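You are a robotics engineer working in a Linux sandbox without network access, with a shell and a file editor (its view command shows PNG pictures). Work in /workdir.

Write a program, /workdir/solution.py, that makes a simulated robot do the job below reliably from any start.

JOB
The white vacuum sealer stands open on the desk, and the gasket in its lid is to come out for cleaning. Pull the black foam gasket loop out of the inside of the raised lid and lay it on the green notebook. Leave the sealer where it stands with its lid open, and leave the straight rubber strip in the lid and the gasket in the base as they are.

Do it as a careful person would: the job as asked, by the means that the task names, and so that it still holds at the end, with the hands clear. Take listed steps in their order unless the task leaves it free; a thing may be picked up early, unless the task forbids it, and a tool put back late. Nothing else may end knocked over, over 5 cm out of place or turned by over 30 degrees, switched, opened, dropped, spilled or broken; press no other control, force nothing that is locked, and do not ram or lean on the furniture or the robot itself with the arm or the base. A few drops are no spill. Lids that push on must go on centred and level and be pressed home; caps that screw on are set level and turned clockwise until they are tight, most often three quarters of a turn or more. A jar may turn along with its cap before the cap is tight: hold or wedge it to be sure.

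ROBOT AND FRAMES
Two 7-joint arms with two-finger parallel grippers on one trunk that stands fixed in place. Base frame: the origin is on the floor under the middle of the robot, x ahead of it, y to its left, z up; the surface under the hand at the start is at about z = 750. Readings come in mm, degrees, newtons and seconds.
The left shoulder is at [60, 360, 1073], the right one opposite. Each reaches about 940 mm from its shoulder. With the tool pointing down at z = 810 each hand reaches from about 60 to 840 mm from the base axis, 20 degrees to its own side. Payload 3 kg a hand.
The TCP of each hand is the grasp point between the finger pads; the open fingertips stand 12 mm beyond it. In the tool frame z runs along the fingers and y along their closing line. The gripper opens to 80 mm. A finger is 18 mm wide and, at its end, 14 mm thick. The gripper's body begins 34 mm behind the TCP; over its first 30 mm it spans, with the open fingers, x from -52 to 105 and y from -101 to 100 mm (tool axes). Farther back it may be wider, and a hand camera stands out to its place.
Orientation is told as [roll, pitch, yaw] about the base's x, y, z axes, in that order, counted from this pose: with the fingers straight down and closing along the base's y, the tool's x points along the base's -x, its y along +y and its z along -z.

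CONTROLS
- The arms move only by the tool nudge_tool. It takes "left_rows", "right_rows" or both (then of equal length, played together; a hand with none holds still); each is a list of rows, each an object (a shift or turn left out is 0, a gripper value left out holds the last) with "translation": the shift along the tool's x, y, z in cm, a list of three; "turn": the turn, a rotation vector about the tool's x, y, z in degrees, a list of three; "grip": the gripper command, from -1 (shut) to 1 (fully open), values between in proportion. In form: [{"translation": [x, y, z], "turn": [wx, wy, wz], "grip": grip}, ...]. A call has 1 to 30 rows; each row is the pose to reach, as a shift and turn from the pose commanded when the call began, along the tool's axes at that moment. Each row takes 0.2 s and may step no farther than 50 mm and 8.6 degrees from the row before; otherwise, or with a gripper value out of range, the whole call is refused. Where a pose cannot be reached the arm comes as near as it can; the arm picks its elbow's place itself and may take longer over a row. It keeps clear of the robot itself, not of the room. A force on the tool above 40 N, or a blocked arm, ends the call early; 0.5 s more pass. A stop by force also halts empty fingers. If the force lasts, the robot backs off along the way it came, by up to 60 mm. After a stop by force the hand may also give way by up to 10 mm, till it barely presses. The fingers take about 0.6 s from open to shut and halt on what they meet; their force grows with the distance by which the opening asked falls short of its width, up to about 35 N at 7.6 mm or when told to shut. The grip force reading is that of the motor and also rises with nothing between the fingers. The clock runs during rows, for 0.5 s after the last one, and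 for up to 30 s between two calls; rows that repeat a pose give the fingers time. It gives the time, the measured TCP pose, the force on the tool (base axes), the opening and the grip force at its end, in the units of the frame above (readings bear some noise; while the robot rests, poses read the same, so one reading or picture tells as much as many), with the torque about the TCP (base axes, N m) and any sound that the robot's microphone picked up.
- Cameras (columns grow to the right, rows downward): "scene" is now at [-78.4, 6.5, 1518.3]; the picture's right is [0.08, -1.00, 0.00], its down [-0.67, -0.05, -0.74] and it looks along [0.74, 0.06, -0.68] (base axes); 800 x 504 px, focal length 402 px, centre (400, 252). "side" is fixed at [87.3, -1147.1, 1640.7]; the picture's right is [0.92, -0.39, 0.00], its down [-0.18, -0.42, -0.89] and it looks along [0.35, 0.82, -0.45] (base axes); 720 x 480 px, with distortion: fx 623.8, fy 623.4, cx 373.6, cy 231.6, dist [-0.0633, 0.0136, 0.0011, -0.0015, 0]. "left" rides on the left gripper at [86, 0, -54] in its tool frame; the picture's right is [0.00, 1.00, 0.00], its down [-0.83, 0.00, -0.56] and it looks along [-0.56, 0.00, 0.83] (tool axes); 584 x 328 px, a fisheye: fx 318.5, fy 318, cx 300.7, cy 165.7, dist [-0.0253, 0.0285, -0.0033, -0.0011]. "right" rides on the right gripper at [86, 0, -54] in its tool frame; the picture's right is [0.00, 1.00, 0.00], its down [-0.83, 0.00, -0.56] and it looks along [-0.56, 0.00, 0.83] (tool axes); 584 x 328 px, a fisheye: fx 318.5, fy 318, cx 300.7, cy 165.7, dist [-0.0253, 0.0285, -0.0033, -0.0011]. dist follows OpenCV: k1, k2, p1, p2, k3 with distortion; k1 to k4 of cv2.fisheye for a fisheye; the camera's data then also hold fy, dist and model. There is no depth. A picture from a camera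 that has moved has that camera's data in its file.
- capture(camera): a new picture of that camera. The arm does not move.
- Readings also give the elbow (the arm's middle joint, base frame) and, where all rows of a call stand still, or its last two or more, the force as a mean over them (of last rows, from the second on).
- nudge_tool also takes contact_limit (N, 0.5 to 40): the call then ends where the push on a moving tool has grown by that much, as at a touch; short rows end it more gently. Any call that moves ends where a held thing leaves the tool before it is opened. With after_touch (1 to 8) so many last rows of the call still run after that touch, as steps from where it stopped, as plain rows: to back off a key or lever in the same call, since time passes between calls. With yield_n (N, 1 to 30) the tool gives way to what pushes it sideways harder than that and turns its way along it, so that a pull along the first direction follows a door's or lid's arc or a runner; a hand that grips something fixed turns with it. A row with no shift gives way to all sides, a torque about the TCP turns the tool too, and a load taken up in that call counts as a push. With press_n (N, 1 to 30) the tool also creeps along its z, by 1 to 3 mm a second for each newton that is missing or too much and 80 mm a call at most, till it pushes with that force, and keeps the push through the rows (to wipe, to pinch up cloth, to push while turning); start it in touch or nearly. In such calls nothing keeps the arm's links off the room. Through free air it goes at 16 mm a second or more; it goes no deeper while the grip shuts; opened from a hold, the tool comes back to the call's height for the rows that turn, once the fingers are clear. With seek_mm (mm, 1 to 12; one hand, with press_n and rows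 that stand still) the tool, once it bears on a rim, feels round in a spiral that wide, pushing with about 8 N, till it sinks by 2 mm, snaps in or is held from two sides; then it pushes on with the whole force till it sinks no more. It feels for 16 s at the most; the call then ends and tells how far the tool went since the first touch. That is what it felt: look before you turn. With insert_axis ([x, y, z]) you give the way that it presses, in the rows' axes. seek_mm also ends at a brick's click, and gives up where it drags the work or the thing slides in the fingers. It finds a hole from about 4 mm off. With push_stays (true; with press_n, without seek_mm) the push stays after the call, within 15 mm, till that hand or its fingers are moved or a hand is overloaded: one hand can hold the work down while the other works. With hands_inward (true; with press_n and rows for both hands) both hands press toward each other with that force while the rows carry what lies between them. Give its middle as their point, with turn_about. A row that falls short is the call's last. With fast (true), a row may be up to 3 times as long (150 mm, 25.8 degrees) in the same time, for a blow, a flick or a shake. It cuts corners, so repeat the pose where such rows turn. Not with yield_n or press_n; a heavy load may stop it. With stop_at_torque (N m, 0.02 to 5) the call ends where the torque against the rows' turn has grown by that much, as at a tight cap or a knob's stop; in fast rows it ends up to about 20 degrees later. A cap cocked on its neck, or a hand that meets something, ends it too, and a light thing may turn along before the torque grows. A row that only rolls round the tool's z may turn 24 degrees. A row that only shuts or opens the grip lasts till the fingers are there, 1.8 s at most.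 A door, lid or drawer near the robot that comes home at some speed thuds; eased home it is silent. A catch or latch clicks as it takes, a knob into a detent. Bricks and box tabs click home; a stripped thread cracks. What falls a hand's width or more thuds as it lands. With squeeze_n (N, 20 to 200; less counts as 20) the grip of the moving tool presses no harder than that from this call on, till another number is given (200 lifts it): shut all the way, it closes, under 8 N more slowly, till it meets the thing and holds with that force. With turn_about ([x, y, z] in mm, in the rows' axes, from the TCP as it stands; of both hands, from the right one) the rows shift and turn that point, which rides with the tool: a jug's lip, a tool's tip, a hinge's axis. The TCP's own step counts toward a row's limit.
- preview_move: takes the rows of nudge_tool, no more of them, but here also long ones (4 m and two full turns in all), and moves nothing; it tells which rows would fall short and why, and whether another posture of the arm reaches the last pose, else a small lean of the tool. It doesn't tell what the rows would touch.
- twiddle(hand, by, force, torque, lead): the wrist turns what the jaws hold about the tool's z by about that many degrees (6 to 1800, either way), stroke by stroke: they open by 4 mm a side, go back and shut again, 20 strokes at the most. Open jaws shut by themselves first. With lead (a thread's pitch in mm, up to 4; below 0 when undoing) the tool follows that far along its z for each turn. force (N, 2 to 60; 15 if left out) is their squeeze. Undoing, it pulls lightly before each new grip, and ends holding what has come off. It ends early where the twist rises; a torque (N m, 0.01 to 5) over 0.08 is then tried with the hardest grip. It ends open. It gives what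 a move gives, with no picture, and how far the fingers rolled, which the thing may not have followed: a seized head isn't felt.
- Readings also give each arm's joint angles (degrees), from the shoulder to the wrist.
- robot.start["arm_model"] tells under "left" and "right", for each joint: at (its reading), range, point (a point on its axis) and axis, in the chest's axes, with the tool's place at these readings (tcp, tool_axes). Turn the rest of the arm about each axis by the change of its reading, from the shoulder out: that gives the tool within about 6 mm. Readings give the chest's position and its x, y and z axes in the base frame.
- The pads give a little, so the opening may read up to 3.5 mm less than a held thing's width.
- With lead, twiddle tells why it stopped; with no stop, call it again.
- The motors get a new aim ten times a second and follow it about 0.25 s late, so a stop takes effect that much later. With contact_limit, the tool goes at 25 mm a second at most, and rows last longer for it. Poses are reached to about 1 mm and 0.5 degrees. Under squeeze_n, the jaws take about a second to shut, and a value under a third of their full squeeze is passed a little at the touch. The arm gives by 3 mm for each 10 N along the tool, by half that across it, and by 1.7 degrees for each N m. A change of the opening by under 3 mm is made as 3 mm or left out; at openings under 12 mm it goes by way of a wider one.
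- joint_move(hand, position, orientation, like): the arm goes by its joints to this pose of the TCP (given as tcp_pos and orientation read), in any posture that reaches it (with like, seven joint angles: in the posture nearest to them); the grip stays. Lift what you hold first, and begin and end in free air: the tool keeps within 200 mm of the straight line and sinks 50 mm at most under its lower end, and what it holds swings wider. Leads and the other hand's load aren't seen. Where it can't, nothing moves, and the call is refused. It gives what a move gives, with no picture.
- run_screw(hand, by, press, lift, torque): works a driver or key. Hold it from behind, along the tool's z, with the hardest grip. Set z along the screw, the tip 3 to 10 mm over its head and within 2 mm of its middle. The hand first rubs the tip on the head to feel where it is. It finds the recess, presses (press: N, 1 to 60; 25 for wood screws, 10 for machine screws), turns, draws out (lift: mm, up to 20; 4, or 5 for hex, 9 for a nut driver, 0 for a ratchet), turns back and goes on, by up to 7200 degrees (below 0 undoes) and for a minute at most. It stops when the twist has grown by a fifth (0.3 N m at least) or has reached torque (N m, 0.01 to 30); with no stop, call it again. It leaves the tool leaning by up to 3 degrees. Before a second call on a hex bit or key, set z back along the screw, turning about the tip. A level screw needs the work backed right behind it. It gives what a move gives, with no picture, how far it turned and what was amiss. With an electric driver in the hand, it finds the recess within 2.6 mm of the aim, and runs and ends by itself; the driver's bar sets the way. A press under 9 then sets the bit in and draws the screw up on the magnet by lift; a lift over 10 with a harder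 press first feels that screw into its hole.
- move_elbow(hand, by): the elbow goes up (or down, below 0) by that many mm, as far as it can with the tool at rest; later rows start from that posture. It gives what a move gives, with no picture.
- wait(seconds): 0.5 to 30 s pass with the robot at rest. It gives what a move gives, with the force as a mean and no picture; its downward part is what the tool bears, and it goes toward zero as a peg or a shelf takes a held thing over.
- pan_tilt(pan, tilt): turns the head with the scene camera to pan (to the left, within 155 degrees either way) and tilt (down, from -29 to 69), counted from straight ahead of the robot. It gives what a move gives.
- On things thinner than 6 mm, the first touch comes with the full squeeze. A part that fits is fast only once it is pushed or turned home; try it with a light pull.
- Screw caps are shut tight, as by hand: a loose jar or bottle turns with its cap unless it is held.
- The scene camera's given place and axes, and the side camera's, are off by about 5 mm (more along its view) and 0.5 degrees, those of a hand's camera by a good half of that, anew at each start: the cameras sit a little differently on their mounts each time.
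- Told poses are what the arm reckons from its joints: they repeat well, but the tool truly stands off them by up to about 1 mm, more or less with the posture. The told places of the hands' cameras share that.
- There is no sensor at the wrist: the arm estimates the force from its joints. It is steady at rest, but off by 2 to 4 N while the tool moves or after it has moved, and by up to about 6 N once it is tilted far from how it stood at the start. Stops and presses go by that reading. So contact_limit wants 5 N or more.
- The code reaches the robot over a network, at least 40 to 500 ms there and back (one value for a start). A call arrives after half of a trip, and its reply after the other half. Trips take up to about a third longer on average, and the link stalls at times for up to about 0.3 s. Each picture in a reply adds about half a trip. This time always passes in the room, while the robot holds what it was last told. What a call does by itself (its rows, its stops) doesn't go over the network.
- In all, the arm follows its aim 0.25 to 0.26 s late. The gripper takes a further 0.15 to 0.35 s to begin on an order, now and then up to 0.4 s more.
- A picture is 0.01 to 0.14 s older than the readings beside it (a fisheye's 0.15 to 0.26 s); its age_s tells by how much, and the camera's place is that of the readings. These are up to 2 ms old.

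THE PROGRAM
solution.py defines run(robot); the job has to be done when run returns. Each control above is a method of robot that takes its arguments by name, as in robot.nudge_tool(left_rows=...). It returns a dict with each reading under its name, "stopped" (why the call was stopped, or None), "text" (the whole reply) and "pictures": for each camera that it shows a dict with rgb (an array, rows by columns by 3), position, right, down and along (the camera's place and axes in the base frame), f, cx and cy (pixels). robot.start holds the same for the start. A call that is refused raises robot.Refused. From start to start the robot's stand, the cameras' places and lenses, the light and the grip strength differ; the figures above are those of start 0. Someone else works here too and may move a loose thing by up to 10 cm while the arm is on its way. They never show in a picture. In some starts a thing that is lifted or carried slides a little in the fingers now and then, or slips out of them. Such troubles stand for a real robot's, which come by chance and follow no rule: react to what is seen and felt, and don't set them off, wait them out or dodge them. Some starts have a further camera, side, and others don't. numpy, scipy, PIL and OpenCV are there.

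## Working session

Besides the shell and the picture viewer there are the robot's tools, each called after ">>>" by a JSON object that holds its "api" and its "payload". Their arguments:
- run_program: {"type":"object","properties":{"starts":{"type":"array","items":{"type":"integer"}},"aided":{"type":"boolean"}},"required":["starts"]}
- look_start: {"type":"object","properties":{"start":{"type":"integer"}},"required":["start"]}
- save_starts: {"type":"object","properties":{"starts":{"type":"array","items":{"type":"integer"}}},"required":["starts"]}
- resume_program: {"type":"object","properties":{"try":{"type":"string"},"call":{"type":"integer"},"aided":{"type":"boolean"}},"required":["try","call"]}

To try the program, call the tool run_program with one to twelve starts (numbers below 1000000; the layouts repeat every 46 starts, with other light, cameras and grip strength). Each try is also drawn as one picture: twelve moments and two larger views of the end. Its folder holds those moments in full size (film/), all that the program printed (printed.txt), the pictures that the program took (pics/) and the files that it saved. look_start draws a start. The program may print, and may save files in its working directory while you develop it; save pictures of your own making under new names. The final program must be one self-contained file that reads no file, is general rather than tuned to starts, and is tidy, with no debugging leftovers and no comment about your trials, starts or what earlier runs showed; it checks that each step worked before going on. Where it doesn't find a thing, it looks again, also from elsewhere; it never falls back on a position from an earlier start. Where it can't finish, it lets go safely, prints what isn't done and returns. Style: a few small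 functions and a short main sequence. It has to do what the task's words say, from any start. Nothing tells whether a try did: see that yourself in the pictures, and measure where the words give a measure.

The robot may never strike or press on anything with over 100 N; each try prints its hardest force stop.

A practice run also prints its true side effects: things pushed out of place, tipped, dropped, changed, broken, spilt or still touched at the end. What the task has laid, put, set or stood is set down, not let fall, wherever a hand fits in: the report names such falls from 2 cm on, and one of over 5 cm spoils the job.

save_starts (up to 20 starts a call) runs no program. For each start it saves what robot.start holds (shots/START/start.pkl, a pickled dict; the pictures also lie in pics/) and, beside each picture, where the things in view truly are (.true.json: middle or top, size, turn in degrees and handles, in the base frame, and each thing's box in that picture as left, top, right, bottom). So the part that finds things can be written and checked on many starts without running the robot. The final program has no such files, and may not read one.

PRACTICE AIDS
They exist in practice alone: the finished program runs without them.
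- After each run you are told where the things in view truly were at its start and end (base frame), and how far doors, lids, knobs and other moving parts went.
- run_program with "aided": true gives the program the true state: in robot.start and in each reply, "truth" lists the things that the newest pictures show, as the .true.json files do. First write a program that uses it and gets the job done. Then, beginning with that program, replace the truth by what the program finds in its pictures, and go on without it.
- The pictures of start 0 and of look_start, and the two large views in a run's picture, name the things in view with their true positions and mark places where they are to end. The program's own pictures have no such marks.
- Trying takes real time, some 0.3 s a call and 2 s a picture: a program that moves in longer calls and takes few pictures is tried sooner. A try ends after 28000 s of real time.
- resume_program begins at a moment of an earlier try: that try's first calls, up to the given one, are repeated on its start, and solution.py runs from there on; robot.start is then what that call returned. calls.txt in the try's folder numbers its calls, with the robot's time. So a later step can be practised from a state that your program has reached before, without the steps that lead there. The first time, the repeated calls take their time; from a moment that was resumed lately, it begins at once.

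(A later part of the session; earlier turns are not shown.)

View /workdir/runs/036_start466120/film.png

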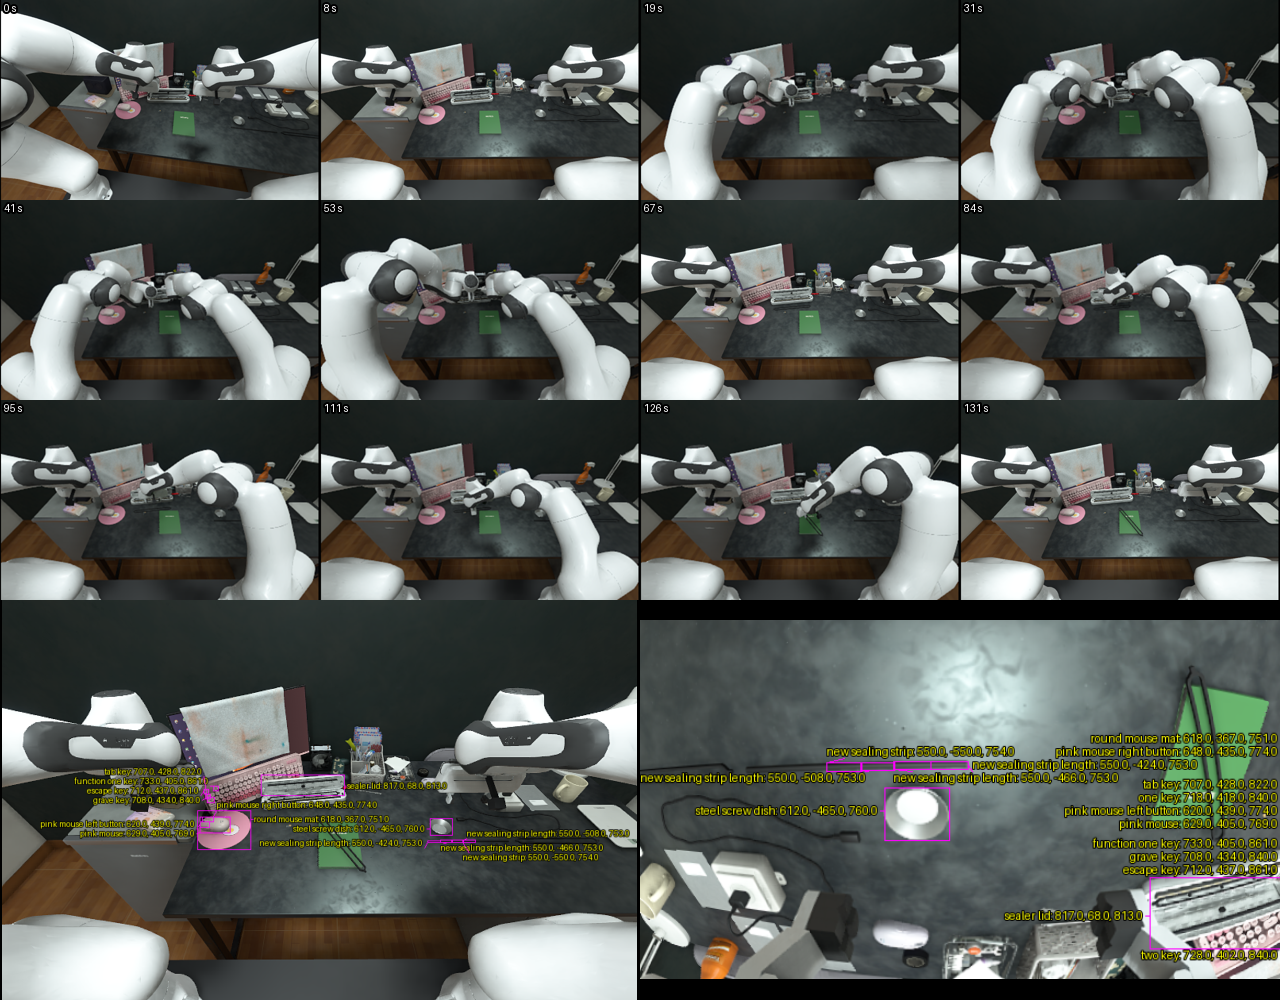

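View /tmp/v/ends.png

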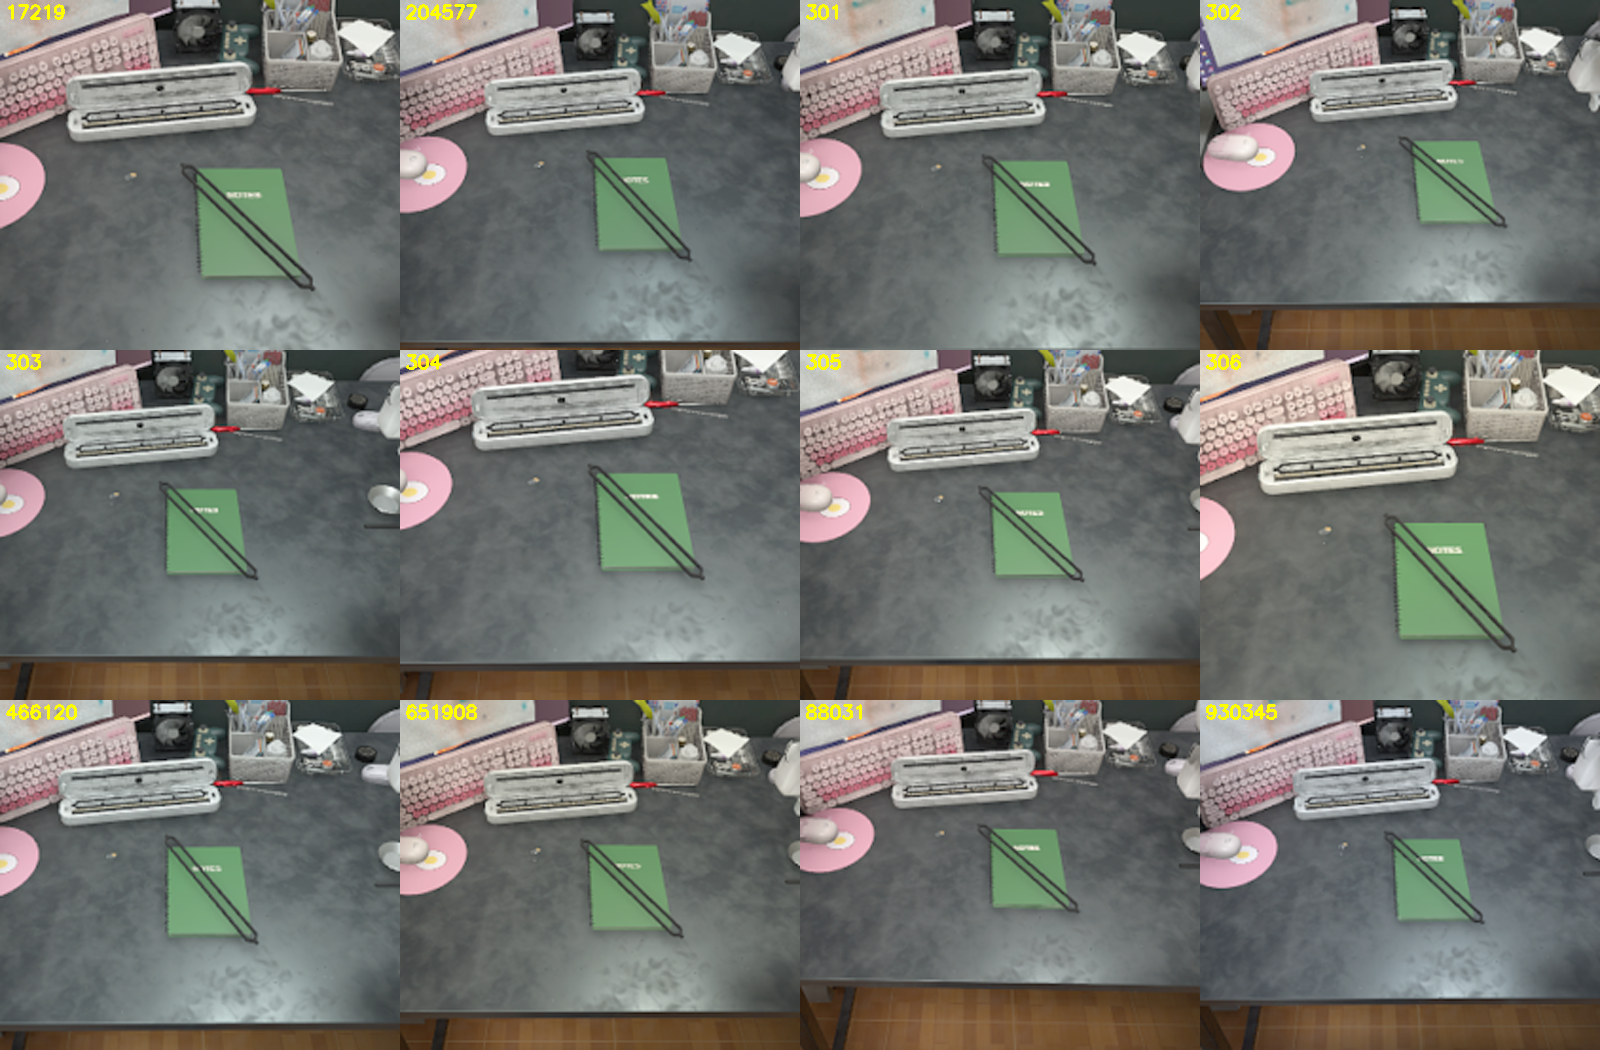

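```bash
cd /workdir && ls runs/036_start466120 runs/036_start466120/pics runs/036_start466120/film && cat runs/036_start466120/calls.txt | cut -c1-200 && cat dev/ends.py
```

```text
runs/036_start466120:
calls.txt
film
film.png
pics
printed.txt
solution.py

runs/036_start466120/film:
00_0s.png
01_8s.png
02_19s.png
03_31s.png
04_41s.png
05_53s.png
06_67s.png
07_84s.png
08_95s.png
09_111s.png
10_126s.png
11_131s.png

runs/036_start466120/pics:
000_left.json
000_left.png
000_right.json
000_right.png
000_scene.json
000_scene.png
000_side.json
000_side.png
008_scene.json
008_scene.png
012_left.json
012_left.png
016_left.json
016_left.png
025_right.json
025_right.png
029_right.json
029_right.png
050_scene.json
050_scene.png
054_right.json
054_right.png
065_right.json
065_right.png
077_right.json
077_right.png
087_scene.json
087_scene.png
1 1.7 s nudge_tool
2 3.0 s joint_move
3 3.8 s nudge_tool
4 5.3 s joint_move
5 6.5 s pan_tilt
6 7.6 s wait
7 7.6 s capture
8 14.1 s joint_move
9 15.1 s wait
10 15.2 s capture
11 18.2 s nudge_tool
12 19.2 s wait
13 19.4 s capture
14 23.2 s nudge_tool
15 24.4 s nudge_tool
16 26.9 s nudge_tool
17 30.5 s joint_move
18 32.2 s nudge_tool
19 33.3 s wait
20 33.4 s capture
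21 35.9 s nudge_tool
22 37.0 s wait
23 37.1 s capture
24 40.0 s nudge_tool
25 41.2 s nudge_tool
26 43.6 s nudge_tool
27 45.0 s nudge_tool
28 47.4 s nudge_tool
29 49.3 s nudge_tool
30 50.9 s nudge_tool
31 52.6 s nudge_tool
32 54.6 s nudge_tool
33 57.0 s nudge_tool
34 60.6 s joint_move
35 61.8 s nudge_tool
36 64.4 s joint_move
37 65.4 s pan_tilt
38 66.5 s wait
39 66.6 s capture
40 77.7 s nudge_tool
41 78.8 s wait
42 78.8 s capture
43 84.2 s nudge_tool
44 88.5 s nudge_tool
45 90.3 s nudge_tool
46 93.1 s nudge_tool
47 94.1 s nudge_tool
48 95.5 s nudge_tool
49 96.5 s wait
50 96.6 s capture
51 104.3 s nudge_tool
52 108.2 s nudge_tool
53 111.1 s nudge_tool
54 111.9 s nudge_tool
55 113.5 s nudge_tool
56 114.8 s nudge_tool
57 118.2 s nudge_tool
58 119.3 s wait
59 119.4 s capture
60 120.8 s nudge_tool
61 122.2 s nudge_tool
62 123.8 s nudge_tool
63 125.8 s nudge_tool
64 127.1 s nudge_tool
65 129.0 s joint_move
66 130.1 s pan_tilt
67 131.1 s wait
68 131.2 s capture
import sys,glob,cv2,numpy as np
ims=[]
for d in sorted(glob.glob(f'runs/{sys.argv[1]}_start*')):
    f=sorted(glob.glob(d+'/film/*.png'))[-1]
    i=cv2.imread(f); h,w=i.shape[:2]
    i=i[int(.36*h):int(.82*h), int(.36*w):int(.69*w)]
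    i=cv2.resize(i,(400,350),interpolation=cv2.INTER_CUBIC)
    i=(255*(i/255.)**0.7).astype(np.uint8)
    cv2.putText(i,d.split('start')[1],(5,18),0,0.6,(0,255,255),2)
    ims.append(i)
while len(ims)%4: ims.append(np.zeros_like(ims[0]))
cv2.imwrite('/tmp/v/ends.png',np.vstack([np.hstack(ims[r:r+4]) for r in range(0,len(ims),4)]))
```

```bash
cd /workdir && md5sum solution.py runs/036_*/solution.py | awk '{print $1}' | sort | uniq -c && python -m py_compile solution.py && echo compiled && grep -nE "open\(|imwrite|imread|pickle|truth|np\.load|np\.save|DEBUG|debug|trial|start [0-9]" solution.py; cat solution.py | sed -n 1,320p
```

```text
     13 89425e37cb854ea8e9d80e9d6ae779f0
compiled
177:def search(score, spread, trials=2000):
181:    pool = random.uniform(-1, 1, (trials, len(spread)))
199:def fit(views, shape, pose, spread, trials=2000, **how):
204:    offsets, match = search(score, spread, trials)
208:def fit_sealer(views, base, lid, spread, trials=2000):
218:    offsets, match = search(score, spread, trials)
"""Pull the foam gasket out of the vacuum sealer's lid and lay it on the green notebook.

The left hand holds the sealer down and its lid open while the right hand pinches one end of the
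gasket. Things are found by fitting their edges to the pictures. Poses are 4 x 4 matrices, in mm.
"""
from collections import namedtuple
from contextlib import suppress
from itertools import chain

import cv2
import numpy as np
from numpy.linalg import inv, norm
from scipy.ndimage import map_coordinates
from scipy.spatial.transform import Rotation


class Trouble(Exception):
    """A step did not work."""


def require(condition, complaint):
    if not condition:
        raise Trouble(complaint)


# ---------------------------------------------------------------- poses

def pose_of(place, axes):
    pose = np.zeros(np.shape(axes)[:-2] + (4, 4))
    pose[..., :3, :3], pose[..., :3, 3], pose[..., 3, 3] = axes, place, 1
    return pose


def shift(x=0, y=0, z=0):
    return pose_of([x, y, z], np.eye(3))


def spin(vector):
    return pose_of(0, Rotation.from_rotvec(vector, degrees=True).as_matrix())


def turn(axis, degrees):
    return spin(np.multiply.outer(degrees, np.eye(3)['xyz'.index(axis)]))


def place(pose):
    return pose[:3, 3]


def rotation(pose):
    return Rotation.from_matrix(pose[:3, :3])


def heading(vector):
    return np.degrees(np.arctan2(vector[1], vector[0]))


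def distance(pose, other):
    return norm(place(pose - other))


# ---------------------------------------------------------------- shapes

def edges(*paths, spacing):
    """Points along the paths, and their directions. The darker side is to the right of a path."""
    points, directions = [], []
    for path in paths:
        corners = np.array(path, float)
        for a, b in zip(corners, corners[1:]):
            count = max(1, round(norm(b - a) / spacing))
            points += [[*(a + (b - a) * (k + 0.5) / count), 1] for k in range(count)]
            directions += [[*(b - a) / norm(b - a), 0]] * count
    return np.array([points, directions])


def mirrored(*paths):
    """The paths and their mirror images across y = 0."""
    return [*paths, *([(x, -y, z) for x, y, z in path[::-1]] for path in paths)]


def bars(*rows):
    """Edges along y, each as (x, z, half length); the length is negative where the dark side is below."""
    return edges(*([(x, -half, z), (x, half, z)] for x, z, half in rows), spacing=10)


def tips(*corners):
    """Both ends of the gasket loop, from the (length, width) corners of one quarter of it."""
    quarter = [(0, -y, z) for y, z in corners]
    return mirrored(quarter + [(x, y, -z) for x, y, z in quarter[::-1]])


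def join(*shapes):
    return np.concatenate(shapes, axis=1)


def reverse(shape):
    return shape * [[[1]], [[-1]]]


DESK = 750
HINGE_HEIGHT = 34
GASKET_HALF_THICKNESS = 3
NOTEBOOK_THICKNESS = 12.5
NOTEBOOK_HALF = np.array([105, 75])

# The sealer's base and lid have their origin in the middle of the hinge: x to the back, y to the left, z up.
SEAT = shift(3.7, 0, 24.5)
BASE = join(
    bars((-61.3, -29.8, -150), (-55.8, -4, 150), (-46, -2, -145), (-42.2, -1.2, 145),
         (-33.4, -1.8, -135), (-16.2, -4.5, 135), (-10.5, -2.8, -135)),
    edges(*mirrored([(-44, -153.2, -1.5), (-56, -153.2, -1.5)], [(-50, -176.5, 0), (-18, -176.5, 0)]), spacing=3))
SEATED_TIPS = join(
    edges(*tips((130, 12.7), (138, 12.7), (141.5, 11.3), (148, 2.7), (154, 2.7)), spacing=2.5),
    reverse(edges(*tips((130, 8.1), (136, 8.1), (139.5, 6.3), (143.2, 1)), spacing=2.5))) @ shift(2, 0, 24.5).T
SEATED_RUNS = bars((-0.5, 11.5, 130), (4, 16.4, -130), (2.5, 32.1, 130), (2.2, 38.2, -130))
LID = join(bars((0.5, -1.5, -150), (2.5, 40.5, 145), (2.5, 49, -145), (0.8, 61, -150), (17, 61, 150)),
           SEATED_RUNS, SEATED_TIPS)
AJAR = turn('y', 6)

# The four quarters of the loose gasket's centre line: x through its thickness, y along it.
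QUARTERS = [edges(np.multiply([(0, 0, 10.4), (0, 138, 10.4), (0, 146, 1), (0, 152, 1)], (0, y, z)), spacing=2)[0]
            for y in (1, -1) for z in (1, -1)]

NOTEBOOK = edges([(*NOTEBOOK_HALF * side, 0) for side in ((1, 1), (-1, 1), (-1, -1), (1, -1), (1, 1))], spacing=8)

# The open fingertips in the tool's frame, and the hand camera's nominal place there.
FINGERS = edges(*mirrored([(9, 49.6, 10.5), (9, 49.6, -3)], [(8, 49, -4), (-7.5, 49, -4)]), spacing=1)
MOUNT = shift(86, 0, -54.5) @ turn('y', -34.22) @ turn('z', 90)


# ---------------------------------------------------------------- vision

class View:
    """A picture with its lens and the camera's pose."""

    def __init__(self, picture, pose=None):
        if pose is None:
            pose = pose_of(picture['position'], np.transpose([picture[k] for k in ('right', 'down', 'along')]))
        self.lens, self.pose = picture, pose
        rgb = cv2.GaussianBlur(picture['rgb'].astype(np.float32), (0, 0), 0.8)
        grey = rgb.mean(axis=2)
        self.light = np.log(grey + 5)
        self.shade = grey / (cv2.GaussianBlur(grey, (0, 0), 8) + 10)
        self.green = np.clip(5 * (rgb[..., 1] - rgb[..., ::2].max(axis=2)) / (rgb[..., 1] + 10) - 0.5, 0, 1)

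    def sample(self, image, points):
        """The image's values at points given in the camera's frame; NaN where they are out of sight."""
        side = norm(points[..., :2], axis=-1) + 1e-9
        if self.lens.get('model') == 'fisheye':
            angle = np.arctan2(side, points[..., 2])
            scale = angle * np.polyval([*self.lens['dist'][::-1], 1], angle ** 2) / side
        else:
            scale = 1 / np.maximum(points[..., 2], 1e-3)
        column = self.lens['cx'] + self.lens['f'] * scale * points[..., 0]
        row = self.lens['cy'] + self.lens.get('fy', self.lens['f']) * scale * points[..., 1]
        return map_coordinates(image, [row, column], order=1, cval=np.nan)

    def overhead(self, image, plane, xs, ys):
        """A grid of points on a plane, and the image's values there."""
        x, y = np.meshgrid(xs, ys, indexing='ij')
        grid = np.dstack([x, y, np.zeros(x.shape), np.ones(x.shape)]) @ plane.T
        return grid[..., :3], self.sample(image, grid @ inv(self.pose)[:3].T)

    def contrast(self, shape, poses, image='shade', reach=0):
        """For each pose and edge point, how much brighter the edge's left side is than its right side."""
        points, directions = shape[:, None] @ (inv(self.pose) @ poses)[..., :3, :].swapaxes(-1, -2)
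        across = np.cross(directions, points)
        across /= norm(across, axis=-1, keepdims=True)
        reach = np.maximum(reach, norm(points, axis=-1, keepdims=True) / self.lens['f'])
        left, right = (self.sample(getattr(self, image), points + across * d) for d in (reach, -reach))
        return np.nan_to_num(left - right)

    def match(self, shape, pose):
        return self.contrast(shape, pose).mean()


def search(score, spread, trials=2000):
    """The offsets with the best score: drawn at random within the spread, then narrowed down."""
    random = np.random.default_rng(0)
    spread = np.array(spread, float)
    pool = random.uniform(-1, 1, (trials, len(spread)))
    for keep in (120, 90, 60, 45) + (30,) * 16:
        scores = np.concatenate([score(part * spread) for part in np.array_split(pool, len(pool) // 200)])
        best = pool[np.argsort(0.004 * (pool ** 2).sum(axis=1) - scores)[:keep]]
        steps = random.multivariate_normal(np.zeros(len(spread)), np.cov(best.T), 200)
        steps *= random.uniform(0.1, 1, (200, 1)) ** 2
        leaps = np.repeat(best[:1], 100, axis=0)
        leaps[range(100), random.integers(len(spread), size=100)] = random.uniform(-1, 1, 100)
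        pool = np.vstack([best, best[random.integers(keep // 2, size=200)] + steps, leaps])
    offsets = best[:1] * spread
    return offsets, score(offsets)[0]


def displaced(pose, offsets):
    """The pose shifted and turned along its own axes by each row of offsets."""
    return pose @ pose_of(offsets[:, :3], np.eye(3)[None].repeat(len(offsets), 0)) @ spin(offsets[:, 3:6])


def fit(views, shape, pose, spread, trials=2000, **how):
    """The pose near the given one at which the shape matches the views best, and how well it does."""
    def score(offsets):
        return np.hstack([view.contrast(shape, displaced(pose, offsets), **how) for view in views]).mean(axis=-1)

    offsets, match = search(score, spread, trials)
    return displaced(pose, offsets)[0], match


def fit_sealer(views, base, lid, spread, trials=2000):
    """Like fit, for the base and the lid together; the seventh spread is the hinge's."""
    def poses(offsets):
        bases = displaced(base, offsets)
        return bases, bases @ inv(base) @ lid @ turn('y', offsets[:, 6])

    def score(offsets):
        parts = [view.contrast(*part) for view in views for part in zip((BASE, LID), poses(offsets))]
        return np.hstack(parts).mean(axis=-1)

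    offsets, match = search(score, spread, trials)
    return *(pose[0] for pose in poses(offsets)), match


def see_sealer(view):
    """The rough pose of the open sealer's base and whether the gasket is in its lid; None if it does not show."""
    guess = shift(700, 0, DESK + HINGE_HEIGHT)
    base, lid, match = fit_sealer([view], guess, guess @ AJAR, [250, 350, 0, 0, 0, 35, 4], 25000)
    return (base, view.match(SEATED_RUNS, lid) > 0.1) if match > 0.15 else None


def see_notebook(view):
    """The pose of the notebook's cover, or None if too little of it shows."""
    cover = shift(z=DESK + NOTEBOOK_THICKNESS)
    grid, green = view.overhead(view.green, cover, range(150, 1000, 4), range(-700, 700, 4))
    labels = cv2.connectedComponents((green > 0.5).astype(np.uint8))[1]
    if not labels.any():
        return None
    middle = grid[labels == np.bincount(labels[labels > 0]).argmax()].mean(axis=0)
    pose, match = fit([view], NOTEBOOK, shift(*middle), [70, 70, 0, 0, 0, 90], 5000, image='green', reach=5)
    return pose if match > 0.4 else None


def lying(x, y, z, direction):
    """The pose of the gasket flat on a surface at height z."""
    return shift(x, y, z + GASKET_HALF_THICKNESS) @ turn('z', direction - 90) @ turn('y', 90)


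def see_gasket(view, base):
    """The pose of the gasket if it lies in front of the sealer, else None: a loop of thin dark lines."""
    grid, light = view.overhead(view.light, base @ shift(z=3 - HINGE_HEIGHT), range(-560, -60, 2), range(-400, 300, 2))
    lines = np.minimum(cv2.morphologyEx(np.nan_to_num(light), cv2.MORPH_BLACKHAT, np.ones((7, 7))), 0.2)
    lines -= cv2.GaussianBlur(lines, (0, 0), 4)

    def along(points):
        rows, columns = np.round(points[:, :2] / 2 + 80).astype(int).T
        kernel = np.zeros((161, 161), np.float32)
        kernel[rows, columns] = 1 / len(points)
        return cv2.filter2D(lines, -1, kernel, borderType=cv2.BORDER_CONSTANT)

    best, pose = 0.025, None
    for direction in range(-15, 165):
        turned = lying(0, 0, 0, direction - heading(base[:3, 0]))
        match = np.min([along(quarter @ turned.T) for quarter in QUARTERS], axis=0)
        if match.max() > best:
            best, pose = match.max(), lying(*grid.reshape(-1, 3)[match.argmax(), :2], DESK, direction)
    return pose


# ---------------------------------------------------------------- the robot

DOWN = turn('y', 180)
SHUT, OPEN = 0, 80


class Arm:
    """One arm, moved to poses in the base frame, with its camera calibrated on its own fingertips."""

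    def __init__(self, robot, hand):
        self.robot, self.hand = robot, hand
        self.read(robot.start)
        self.aim, self.shut, self.open_gap = self.pose, False, self.gap
        self.rest = shift(450, 400 if hand == 'left' else -400, DESK + 300) @ DOWN
        self.rest_posture = list(robot.start[f'{hand}_joint angles'])
        self.mount, self.mount_match = MOUNT, 0
        self.calibrate(robot.start['pictures'][hand])

    def read(self, reply):
        axes = Rotation.from_euler('xyz', reply[f'{self.hand}_orientation'], degrees=True).as_matrix()
        self.pose = pose_of(reply[f'{self.hand}_tcp_pos'], axes) @ DOWN
        self.gap = reply[f'{self.hand}_finger_gap']
        self.force = np.array(reply[f'{self.hand}_ft_force'])
        self.stopped = reply.get('stopped')

    def calibrate(self, picture):
        view = View(picture, MOUNT)
        rough, _ = fit([view], FINGERS, np.eye(4), [12, 12, 12, 0, 0, 0], 15000, reach=1.5)
        fingers, _ = fit([view], FINGERS, rough, [2, 2, 2, 0.6, 0.6, 0.6])
        match = min(view.match(finger, fingers) for finger in np.split(FINGERS, 2, axis=1))
        if match > self.mount_match:
            self.mount, self.mount_match = inv(fingers) @ MOUNT, match

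    def picture(self):
        self.read(self.robot.wait(seconds=0.5))
        return self.robot.capture(camera=self.hand)['pictures'][self.hand]

    def look(self):
        picture = self.picture()
        return View(picture, self.pose @ self.mount)

    def nudge(self, rows, **options):
        self.read(self.robot.nudge_tool(**{f'{self.hand}_rows': rows}, **options))

    def grip(self, gap):
        self.shut, self.open_gap = gap == SHUT, self.gap
        self.nudge([{'grip': gap / 40 - 1}] * 3)

    def let_go(self):
        """Open as wide as before the grip, since the foam springs back, and rise."""
        self.grip(self.open_gap + 2)
        self.move(shift(z=60) @ self.aim, step=10)

    def holds(self):
```

```bash
cd /workdir && sed -n 321,620p solution.py
```

```text
        return self.shut and self.gap > 0.7

    def move(self, goal, step=30, gap=None, **options):
        """Go straight to the goal. Rows count from the last commanded pose, which self.aim estimates."""
        way = inv(self.aim) @ goal
        vector = rotation(way).as_rotvec(degrees=True)
        count = int(min(30, 1 + max(norm(place(way)) / step, norm(vector) / 5)))
        grip = {} if gap is None else {'grip': gap / 40 - 1}
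        self.shut &= gap is None
        self.nudge([{'translation': (place(way) * part / 10).tolist(), 'turn': (vector * part).tolist(), **grip}
                    for part in np.arange(1, count + 1) / count], **options)
        if self.stopped or distance(self.pose, goal) > 4:
            self.aim = self.pose
        elif norm(self.force) > 4.5:
            self.aim = goal
        else:
            self.aim = pose_of((place(goal) + place(self.pose)) / 2,
                               Rotation.from_matrix([goal[:3, :3], self.pose[:3, :3]]).mean().as_matrix())

    def reach(self, goal, **options):
        """Like move, but the hand has to get there."""
        self.move(goal, **options)
        require(not self.stopped, f'the {self.hand} hand was {self.stopped}')
        require(distance(self.pose, goal) < 4, f'the {self.hand} hand did not get to its place')

    def swing(self, goal, posture):
        """Go to the goal by the joints, through free air."""
        angles = rotation(goal @ DOWN).as_euler('xyz', degrees=True)
        self.read(self.robot.joint_move(hand=self.hand, position=place(goal).tolist(),
                                        orientation=angles.tolist(), like=posture))
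        self.aim = self.pose if self.stopped else goal
        require(not self.stopped, f'the {self.hand} arm was stopped on its way')

    def park(self):
        """Set down what is held, then go up and aside, out of the head camera's view."""
        if self.holds():
            self.move(shift(z=DESK - self.aim[2, 3]) @ self.aim, step=5, contact_limit=7)
            self.let_go()
        if distance(self.pose, self.rest) > 10:
            self.move(shift(z=max(0, DESK + 200 - self.aim[2, 3])) @ self.aim, gap=OPEN)
            self.swing(self.rest, self.rest_posture)
        if self.mount_match < 0.3:
            self.calibrate(self.picture())


class Head:
    """The head camera's views as things stand now: straight ahead first, from other angles when more are asked for."""

    def __init__(self, robot):
        self.robot, self.views = robot, {}

    def __iter__(self):
        for pan, tilt in ((0, 42), (20, 48), (-20, 48)):
            if pan not in self.views:
                self.robot.pan_tilt(pan=pan, tilt=tilt)
                self.robot.wait(seconds=0.5)
                self.views[pan] = View(self.robot.capture(camera='scene')['pictures']['scene'])
            yield self.views[pan]


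def find(see, views, *context):
    """What the first of the views shows in which the thing is seen at all, else None."""
    return next((pose for pose in (see(view, *context) for view in views) if pose is not None), None)


# ---------------------------------------------------------------- out of the lid

HOVER = 35
BRACE_POSTURE = [20, 55, 10, 78, -90, 30, 15]
PINCH_POSTURE = [35, 50, -25, 95, 125, 28, -75]


def heel_at(base, x, z):
    """The left tool's pose with one fingertip's outer edge at this place of the base, the other up by the lid."""
    return base @ shift(x, 10, z) @ turn('y', -47) @ turn('z', -90) @ DOWN @ shift(0, 44, -12)


def tips_at(lid, depth, aside=0):
    """The right tool's pose with the fingertips' corners astride the gasket's slanting right end."""
    return (lid @ shift(depth, -142.8, 19) @ turn('x', 34) @ shift(z=aside)
            @ turn('y', -47) @ DOWN @ shift(9, 0, -12))


def measure_sealer(left, base):
    """Bring the left hand over the sealer; the base's pose as its camera sees it."""
    left.swing(heel_at(base, -120, 100), BRACE_POSTURE)
    far = left.look()
    base, lid, match = fit_sealer([far], base, base @ AJAR, [30, 30, 2, 0, 0, 2, 5], 8000)
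    require(match > 0.17, 'the sealer is not where the head saw it')
    left.reach(heel_at(base, -75, 30), gap=60)
    near = left.look()
    base, lid, _ = fit_sealer([far, near], base, lid, [3, 5, 3, 0.5, 0.5, 0.6, 2])
    require(near.match(BASE, base) > 0.12, 'the sealer has moved')
    return base


def brace(left, base):
    """Press the sealer down with one finger; the other holds the lid against its stop."""
    left.reach(heel_at(base, -52.3, 4), step=8, contact_limit=10)
    left.move(heel_at(base, -52.3, -1), step=2)
    left.nudge([{}] * 10, press_n=20, push_stays=True, insert_axis=(-left.aim[2, :3]).tolist())
    require(left.force[2] > 10 and distance(left.pose, heel_at(base, -52.3, -2)) < 6,
            'the left hand does not hold the sealer')


def measure_lid(right, base, lid):
    """Bring the right hand in front of the gasket's end; the lid's pose as its camera sees it."""
    right.swing(shift(z=90) @ tips_at(lid, -90), PINCH_POSTURE)
    right.reach(tips_at(lid, -55, 35), gap=9)
    far = right.look()
    base, lid, match = fit_sealer([far], base, lid, [5, 16, 3, 0.6, 1.5, 1, 4], 6000)
    require(match > 0.16, 'the right camera does not make out the lid')
    right.reach(tips_at(lid, -25, 25))
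    near = right.look()
    base, lid, _ = fit_sealer([far, near], base, lid, [2, 8, 2, 0.5, 1, 0.5, 2])
    require(near.match(SEATED_TIPS, lid) > 0.04, "the gasket's end is not in its groove")
    return lid


def pinch(right, lid):
    """Shut the fingers on the gasket's end, reaching deeper while they neither get it nor touch the lid."""
    right.reach(tips_at(lid, -10, 4), step=10)
    right.reach(tips_at(lid, -3), step=4)
    for depth, step in ((5.5, 2), (8.5, 1), (11.5, 1)):
        right.move(tips_at(lid, depth), step=step, contact_limit=6)
        touched = right.stopped
        right.grip(SHUT)
        if right.holds():
            return
        right.grip(9)
        if touched:
            return


def pinch_and_pull(right, lid):
    """Draw the gasket out of its groove by its end; its pose in the tool's frame."""
    pinch(right, lid)
    held = inv(right.pose) @ lid @ SEAT
    right.move(tips_at(lid, -3), step=1)
    right.move(tips_at(lid, -15), step=2)
    require(right.holds(), 'the fingers did not get the gasket out of the lid')
    return held


def pull_out(left, right, base):
    """Take the gasket out of the lid and clear of the sealer; its pose in the right tool's frame."""
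    lid = base @ turn('y', 8)
    try:
        brace(left, base)
        lid = measure_lid(right, base @ turn('y', -1), lid)
        held = pinch_and_pull(right, lid)
    finally:
        left.aim = left.pose
        left.move(heel_at(base, -56, 16), step=4)
        left.move(heel_at(base, -130, 130))
        if distance(right.pose, tips_at(lid, 0)) < 90:
            right.move(shift(z=5) @ tips_at(lid, -110), step=20)
    require(right.holds(), 'the gasket slipped out of the fingers')
    return held


# ---------------------------------------------------------------- after a slip

def edge_at(pose, lean):
    """The tool's pose with the fingertips' lower edge at this pose, leaning toward its -x."""
    return pose @ turn('y', -lean) @ DOWN @ shift(-9, 0, -12)


def rake(right, start, lean, *path):
    """Lower the edge of the shut fingers to the start pose and draw it lightly along a path of (x, z) from there."""
    right.reach(edge_at(start @ shift(-20, 0, 110), lean), gap=SHUT)
    right.reach(edge_at(start @ shift(z=18), lean), step=15, contact_limit=10)
    for x, z in ((0, 0), *path):
        right.move(edge_at(start @ shift(x, 0, z), lean), step=3, contact_limit=9)
    right.move(shift(z=60) @ right.aim)


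def lift(right, gasket):
    """Lift the gasket, which is in the shut fingers; its pose in the tool's frame."""
    require(right.holds(), 'the fingers missed the gasket')
    held = inv(right.pose) @ gasket
    right.move(shift(z=HOVER) @ right.aim, step=10)
    require(right.holds(), 'the gasket slipped out of the fingers')
    return held


def take_from_base(right, base):
    """Line the gasket up against the heating strip with one finger in its loop, and pinch its slanting end."""
    end = base @ shift(-23, -148)
    right.reach(edge_at(end @ shift(-30, 0, 110), 28), gap=60)
    right.reach(edge_at(end @ shift(z=15), 28), step=15, contact_limit=10)
    right.move(edge_at(end @ shift(z=1.5), 28), step=2, contact_limit=8)
    right.move(edge_at(end @ shift(-9, 0, 1), 28), step=1)
    right.grip(16)
    right.move(edge_at(end @ shift(-12, 5, 1) @ turn('z', -28), 28), step=0.5)
    right.grip(SHUT)
    if not right.holds():  # It may be on or against the sealer's front: brush it from there onto the desk.
        rake(right, base @ shift(-38, 0, 2.5), 28, (-32, 0), (-31, -12), (-65, -15))
    return lift(right, base @ lying(-29, 0, -1, 90))


def measure_loose_gasket(right, gasket, base):
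    """The gasket's pose as the hand's camera sees it from above."""
    right.reach(gasket @ turn('y', -90) @ shift(-45, 0, 135) @ DOWN, gap=OPEN)
    gasket = see_gasket(right.look(), base)
    require(gasket is not None, "the hand's camera does not find the gasket")
    return gasket


def take_from_desk(right, gasket, base):
    """Take the gasket by its middle, after drawing it away from the sealer if the hand needs room."""
    gasket = measure_loose_gasket(right, gasket, base)
    lacking = place(inv(base) @ gasket)[0] + 122
    if lacking > 0:
        rake(right, gasket @ turn('y', -90) @ shift(-1, 0, -1.5), 16, (-lacking - 14, 0))
        gasket = measure_loose_gasket(right, shift(*-lacking * base[:3, 0]) @ gasket, base)
        require(place(inv(base) @ gasket)[0] < -118, 'the gasket is still too near the sealer')
    grasp = gasket @ turn('y', -90) @ turn('z', 90) @ shift(z=9) @ DOWN
    right.reach(shift(z=110) @ grasp, gap=55)
    right.reach(shift(z=26) @ grasp, contact_limit=10)
    right.move(shift(z=-4) @ grasp, step=3, contact_limit=8)
    right.move(shift(z=1.5) @ right.pose)
    right.grip(SHUT)
    return lift(right, shift(z=right.pose[2, 3] - grasp[2, 3] - 1) @ gasket)


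# ---------------------------------------------------------------- onto the notebook

def across(notebook):
    """The gasket's pose along that diagonal of the notebook which runs most nearly ahead and to the left."""
    diagonals = heading(notebook[:3, 0]) + np.array([1, -1]) * (heading(NOTEBOOK_HALF) - 3)
    return lying(*place(notebook), 45 + min((diagonals + 45) % 180 - 90, key=abs))


def lay_down(right, held, notebook):
    """Carry the gasket low over the notebook, check that the notebook is still there, and set it down."""
    for _ in range(4):
        right.reach(shift(z=HOVER) @ across(notebook) @ inv(held), step=20)
        expected, seen = notebook, find(see_notebook, chain([right.look()], Head(right.robot)))
        notebook = expected if seen is None else seen
        if distance(notebook, expected) < 25:
            break
    goal = across(notebook) @ inv(held)
    right.reach(shift(z=15) @ goal, step=10)
    right.move(shift(z=1) @ goal, step=4, contact_limit=8)
    require(right.holds(), 'the gasket slipped out of the fingers')
    right.let_go()


# ---------------------------------------------------------------- the job

ATTEMPTS = 6
Scene = namedtuple('Scene', 'base notebook seated loose')


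def survey(left, right):
    """Take the arms out of the way and see where things are."""
    right.park()
    left.park()
    head = Head(left.robot)
    sealer, notebook = find(see_sealer, head), find(see_notebook, head)
    require(sealer is not None, 'the open sealer is not in sight')
    require(notebook is not None, 'the notebook is not in sight')
    base, seated = sealer
    return Scene(base, notebook, seated, None if seated else find(see_gasket, head, base))


def take_gasket(left, right, scene):
    """Get the gasket into the right hand from the lid, the sealer's base or the desk; its pose in the tool's frame."""
    if scene.seated:
        return pull_out(left, right, measure_sealer(left, scene.base))
    if scene.loose is not None:
        return take_from_desk(right, scene.loose, scene.base)
    base = measure_sealer(left, scene.base)
    left.park()
    return take_from_base(right, base)


def run(robot):
    left, right = Arm(robot, 'left'), Arm(robot, 'right')
    for _ in range(ATTEMPTS):
        try:
            scene = survey(left, right)
            lay_down(right, take_gasket(left, right, scene), scene.notebook)
            scene = survey(left, right)
            require(scene.loose is not None and distance(scene.loose, scene.notebook) < 50,
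                    'the gasket does not lie on the notebook')
            print('Done: the gasket lies on the notebook and the sealer stands open.')
            return
        except (Trouble, robot.Refused) as trouble:
            print(f'Trouble: {trouble}')
    for arm in (right, left):
        with suppress(Trouble, robot.Refused):
            arm.park()
    print('Not done: the gasket has not been laid on the notebook.')
```

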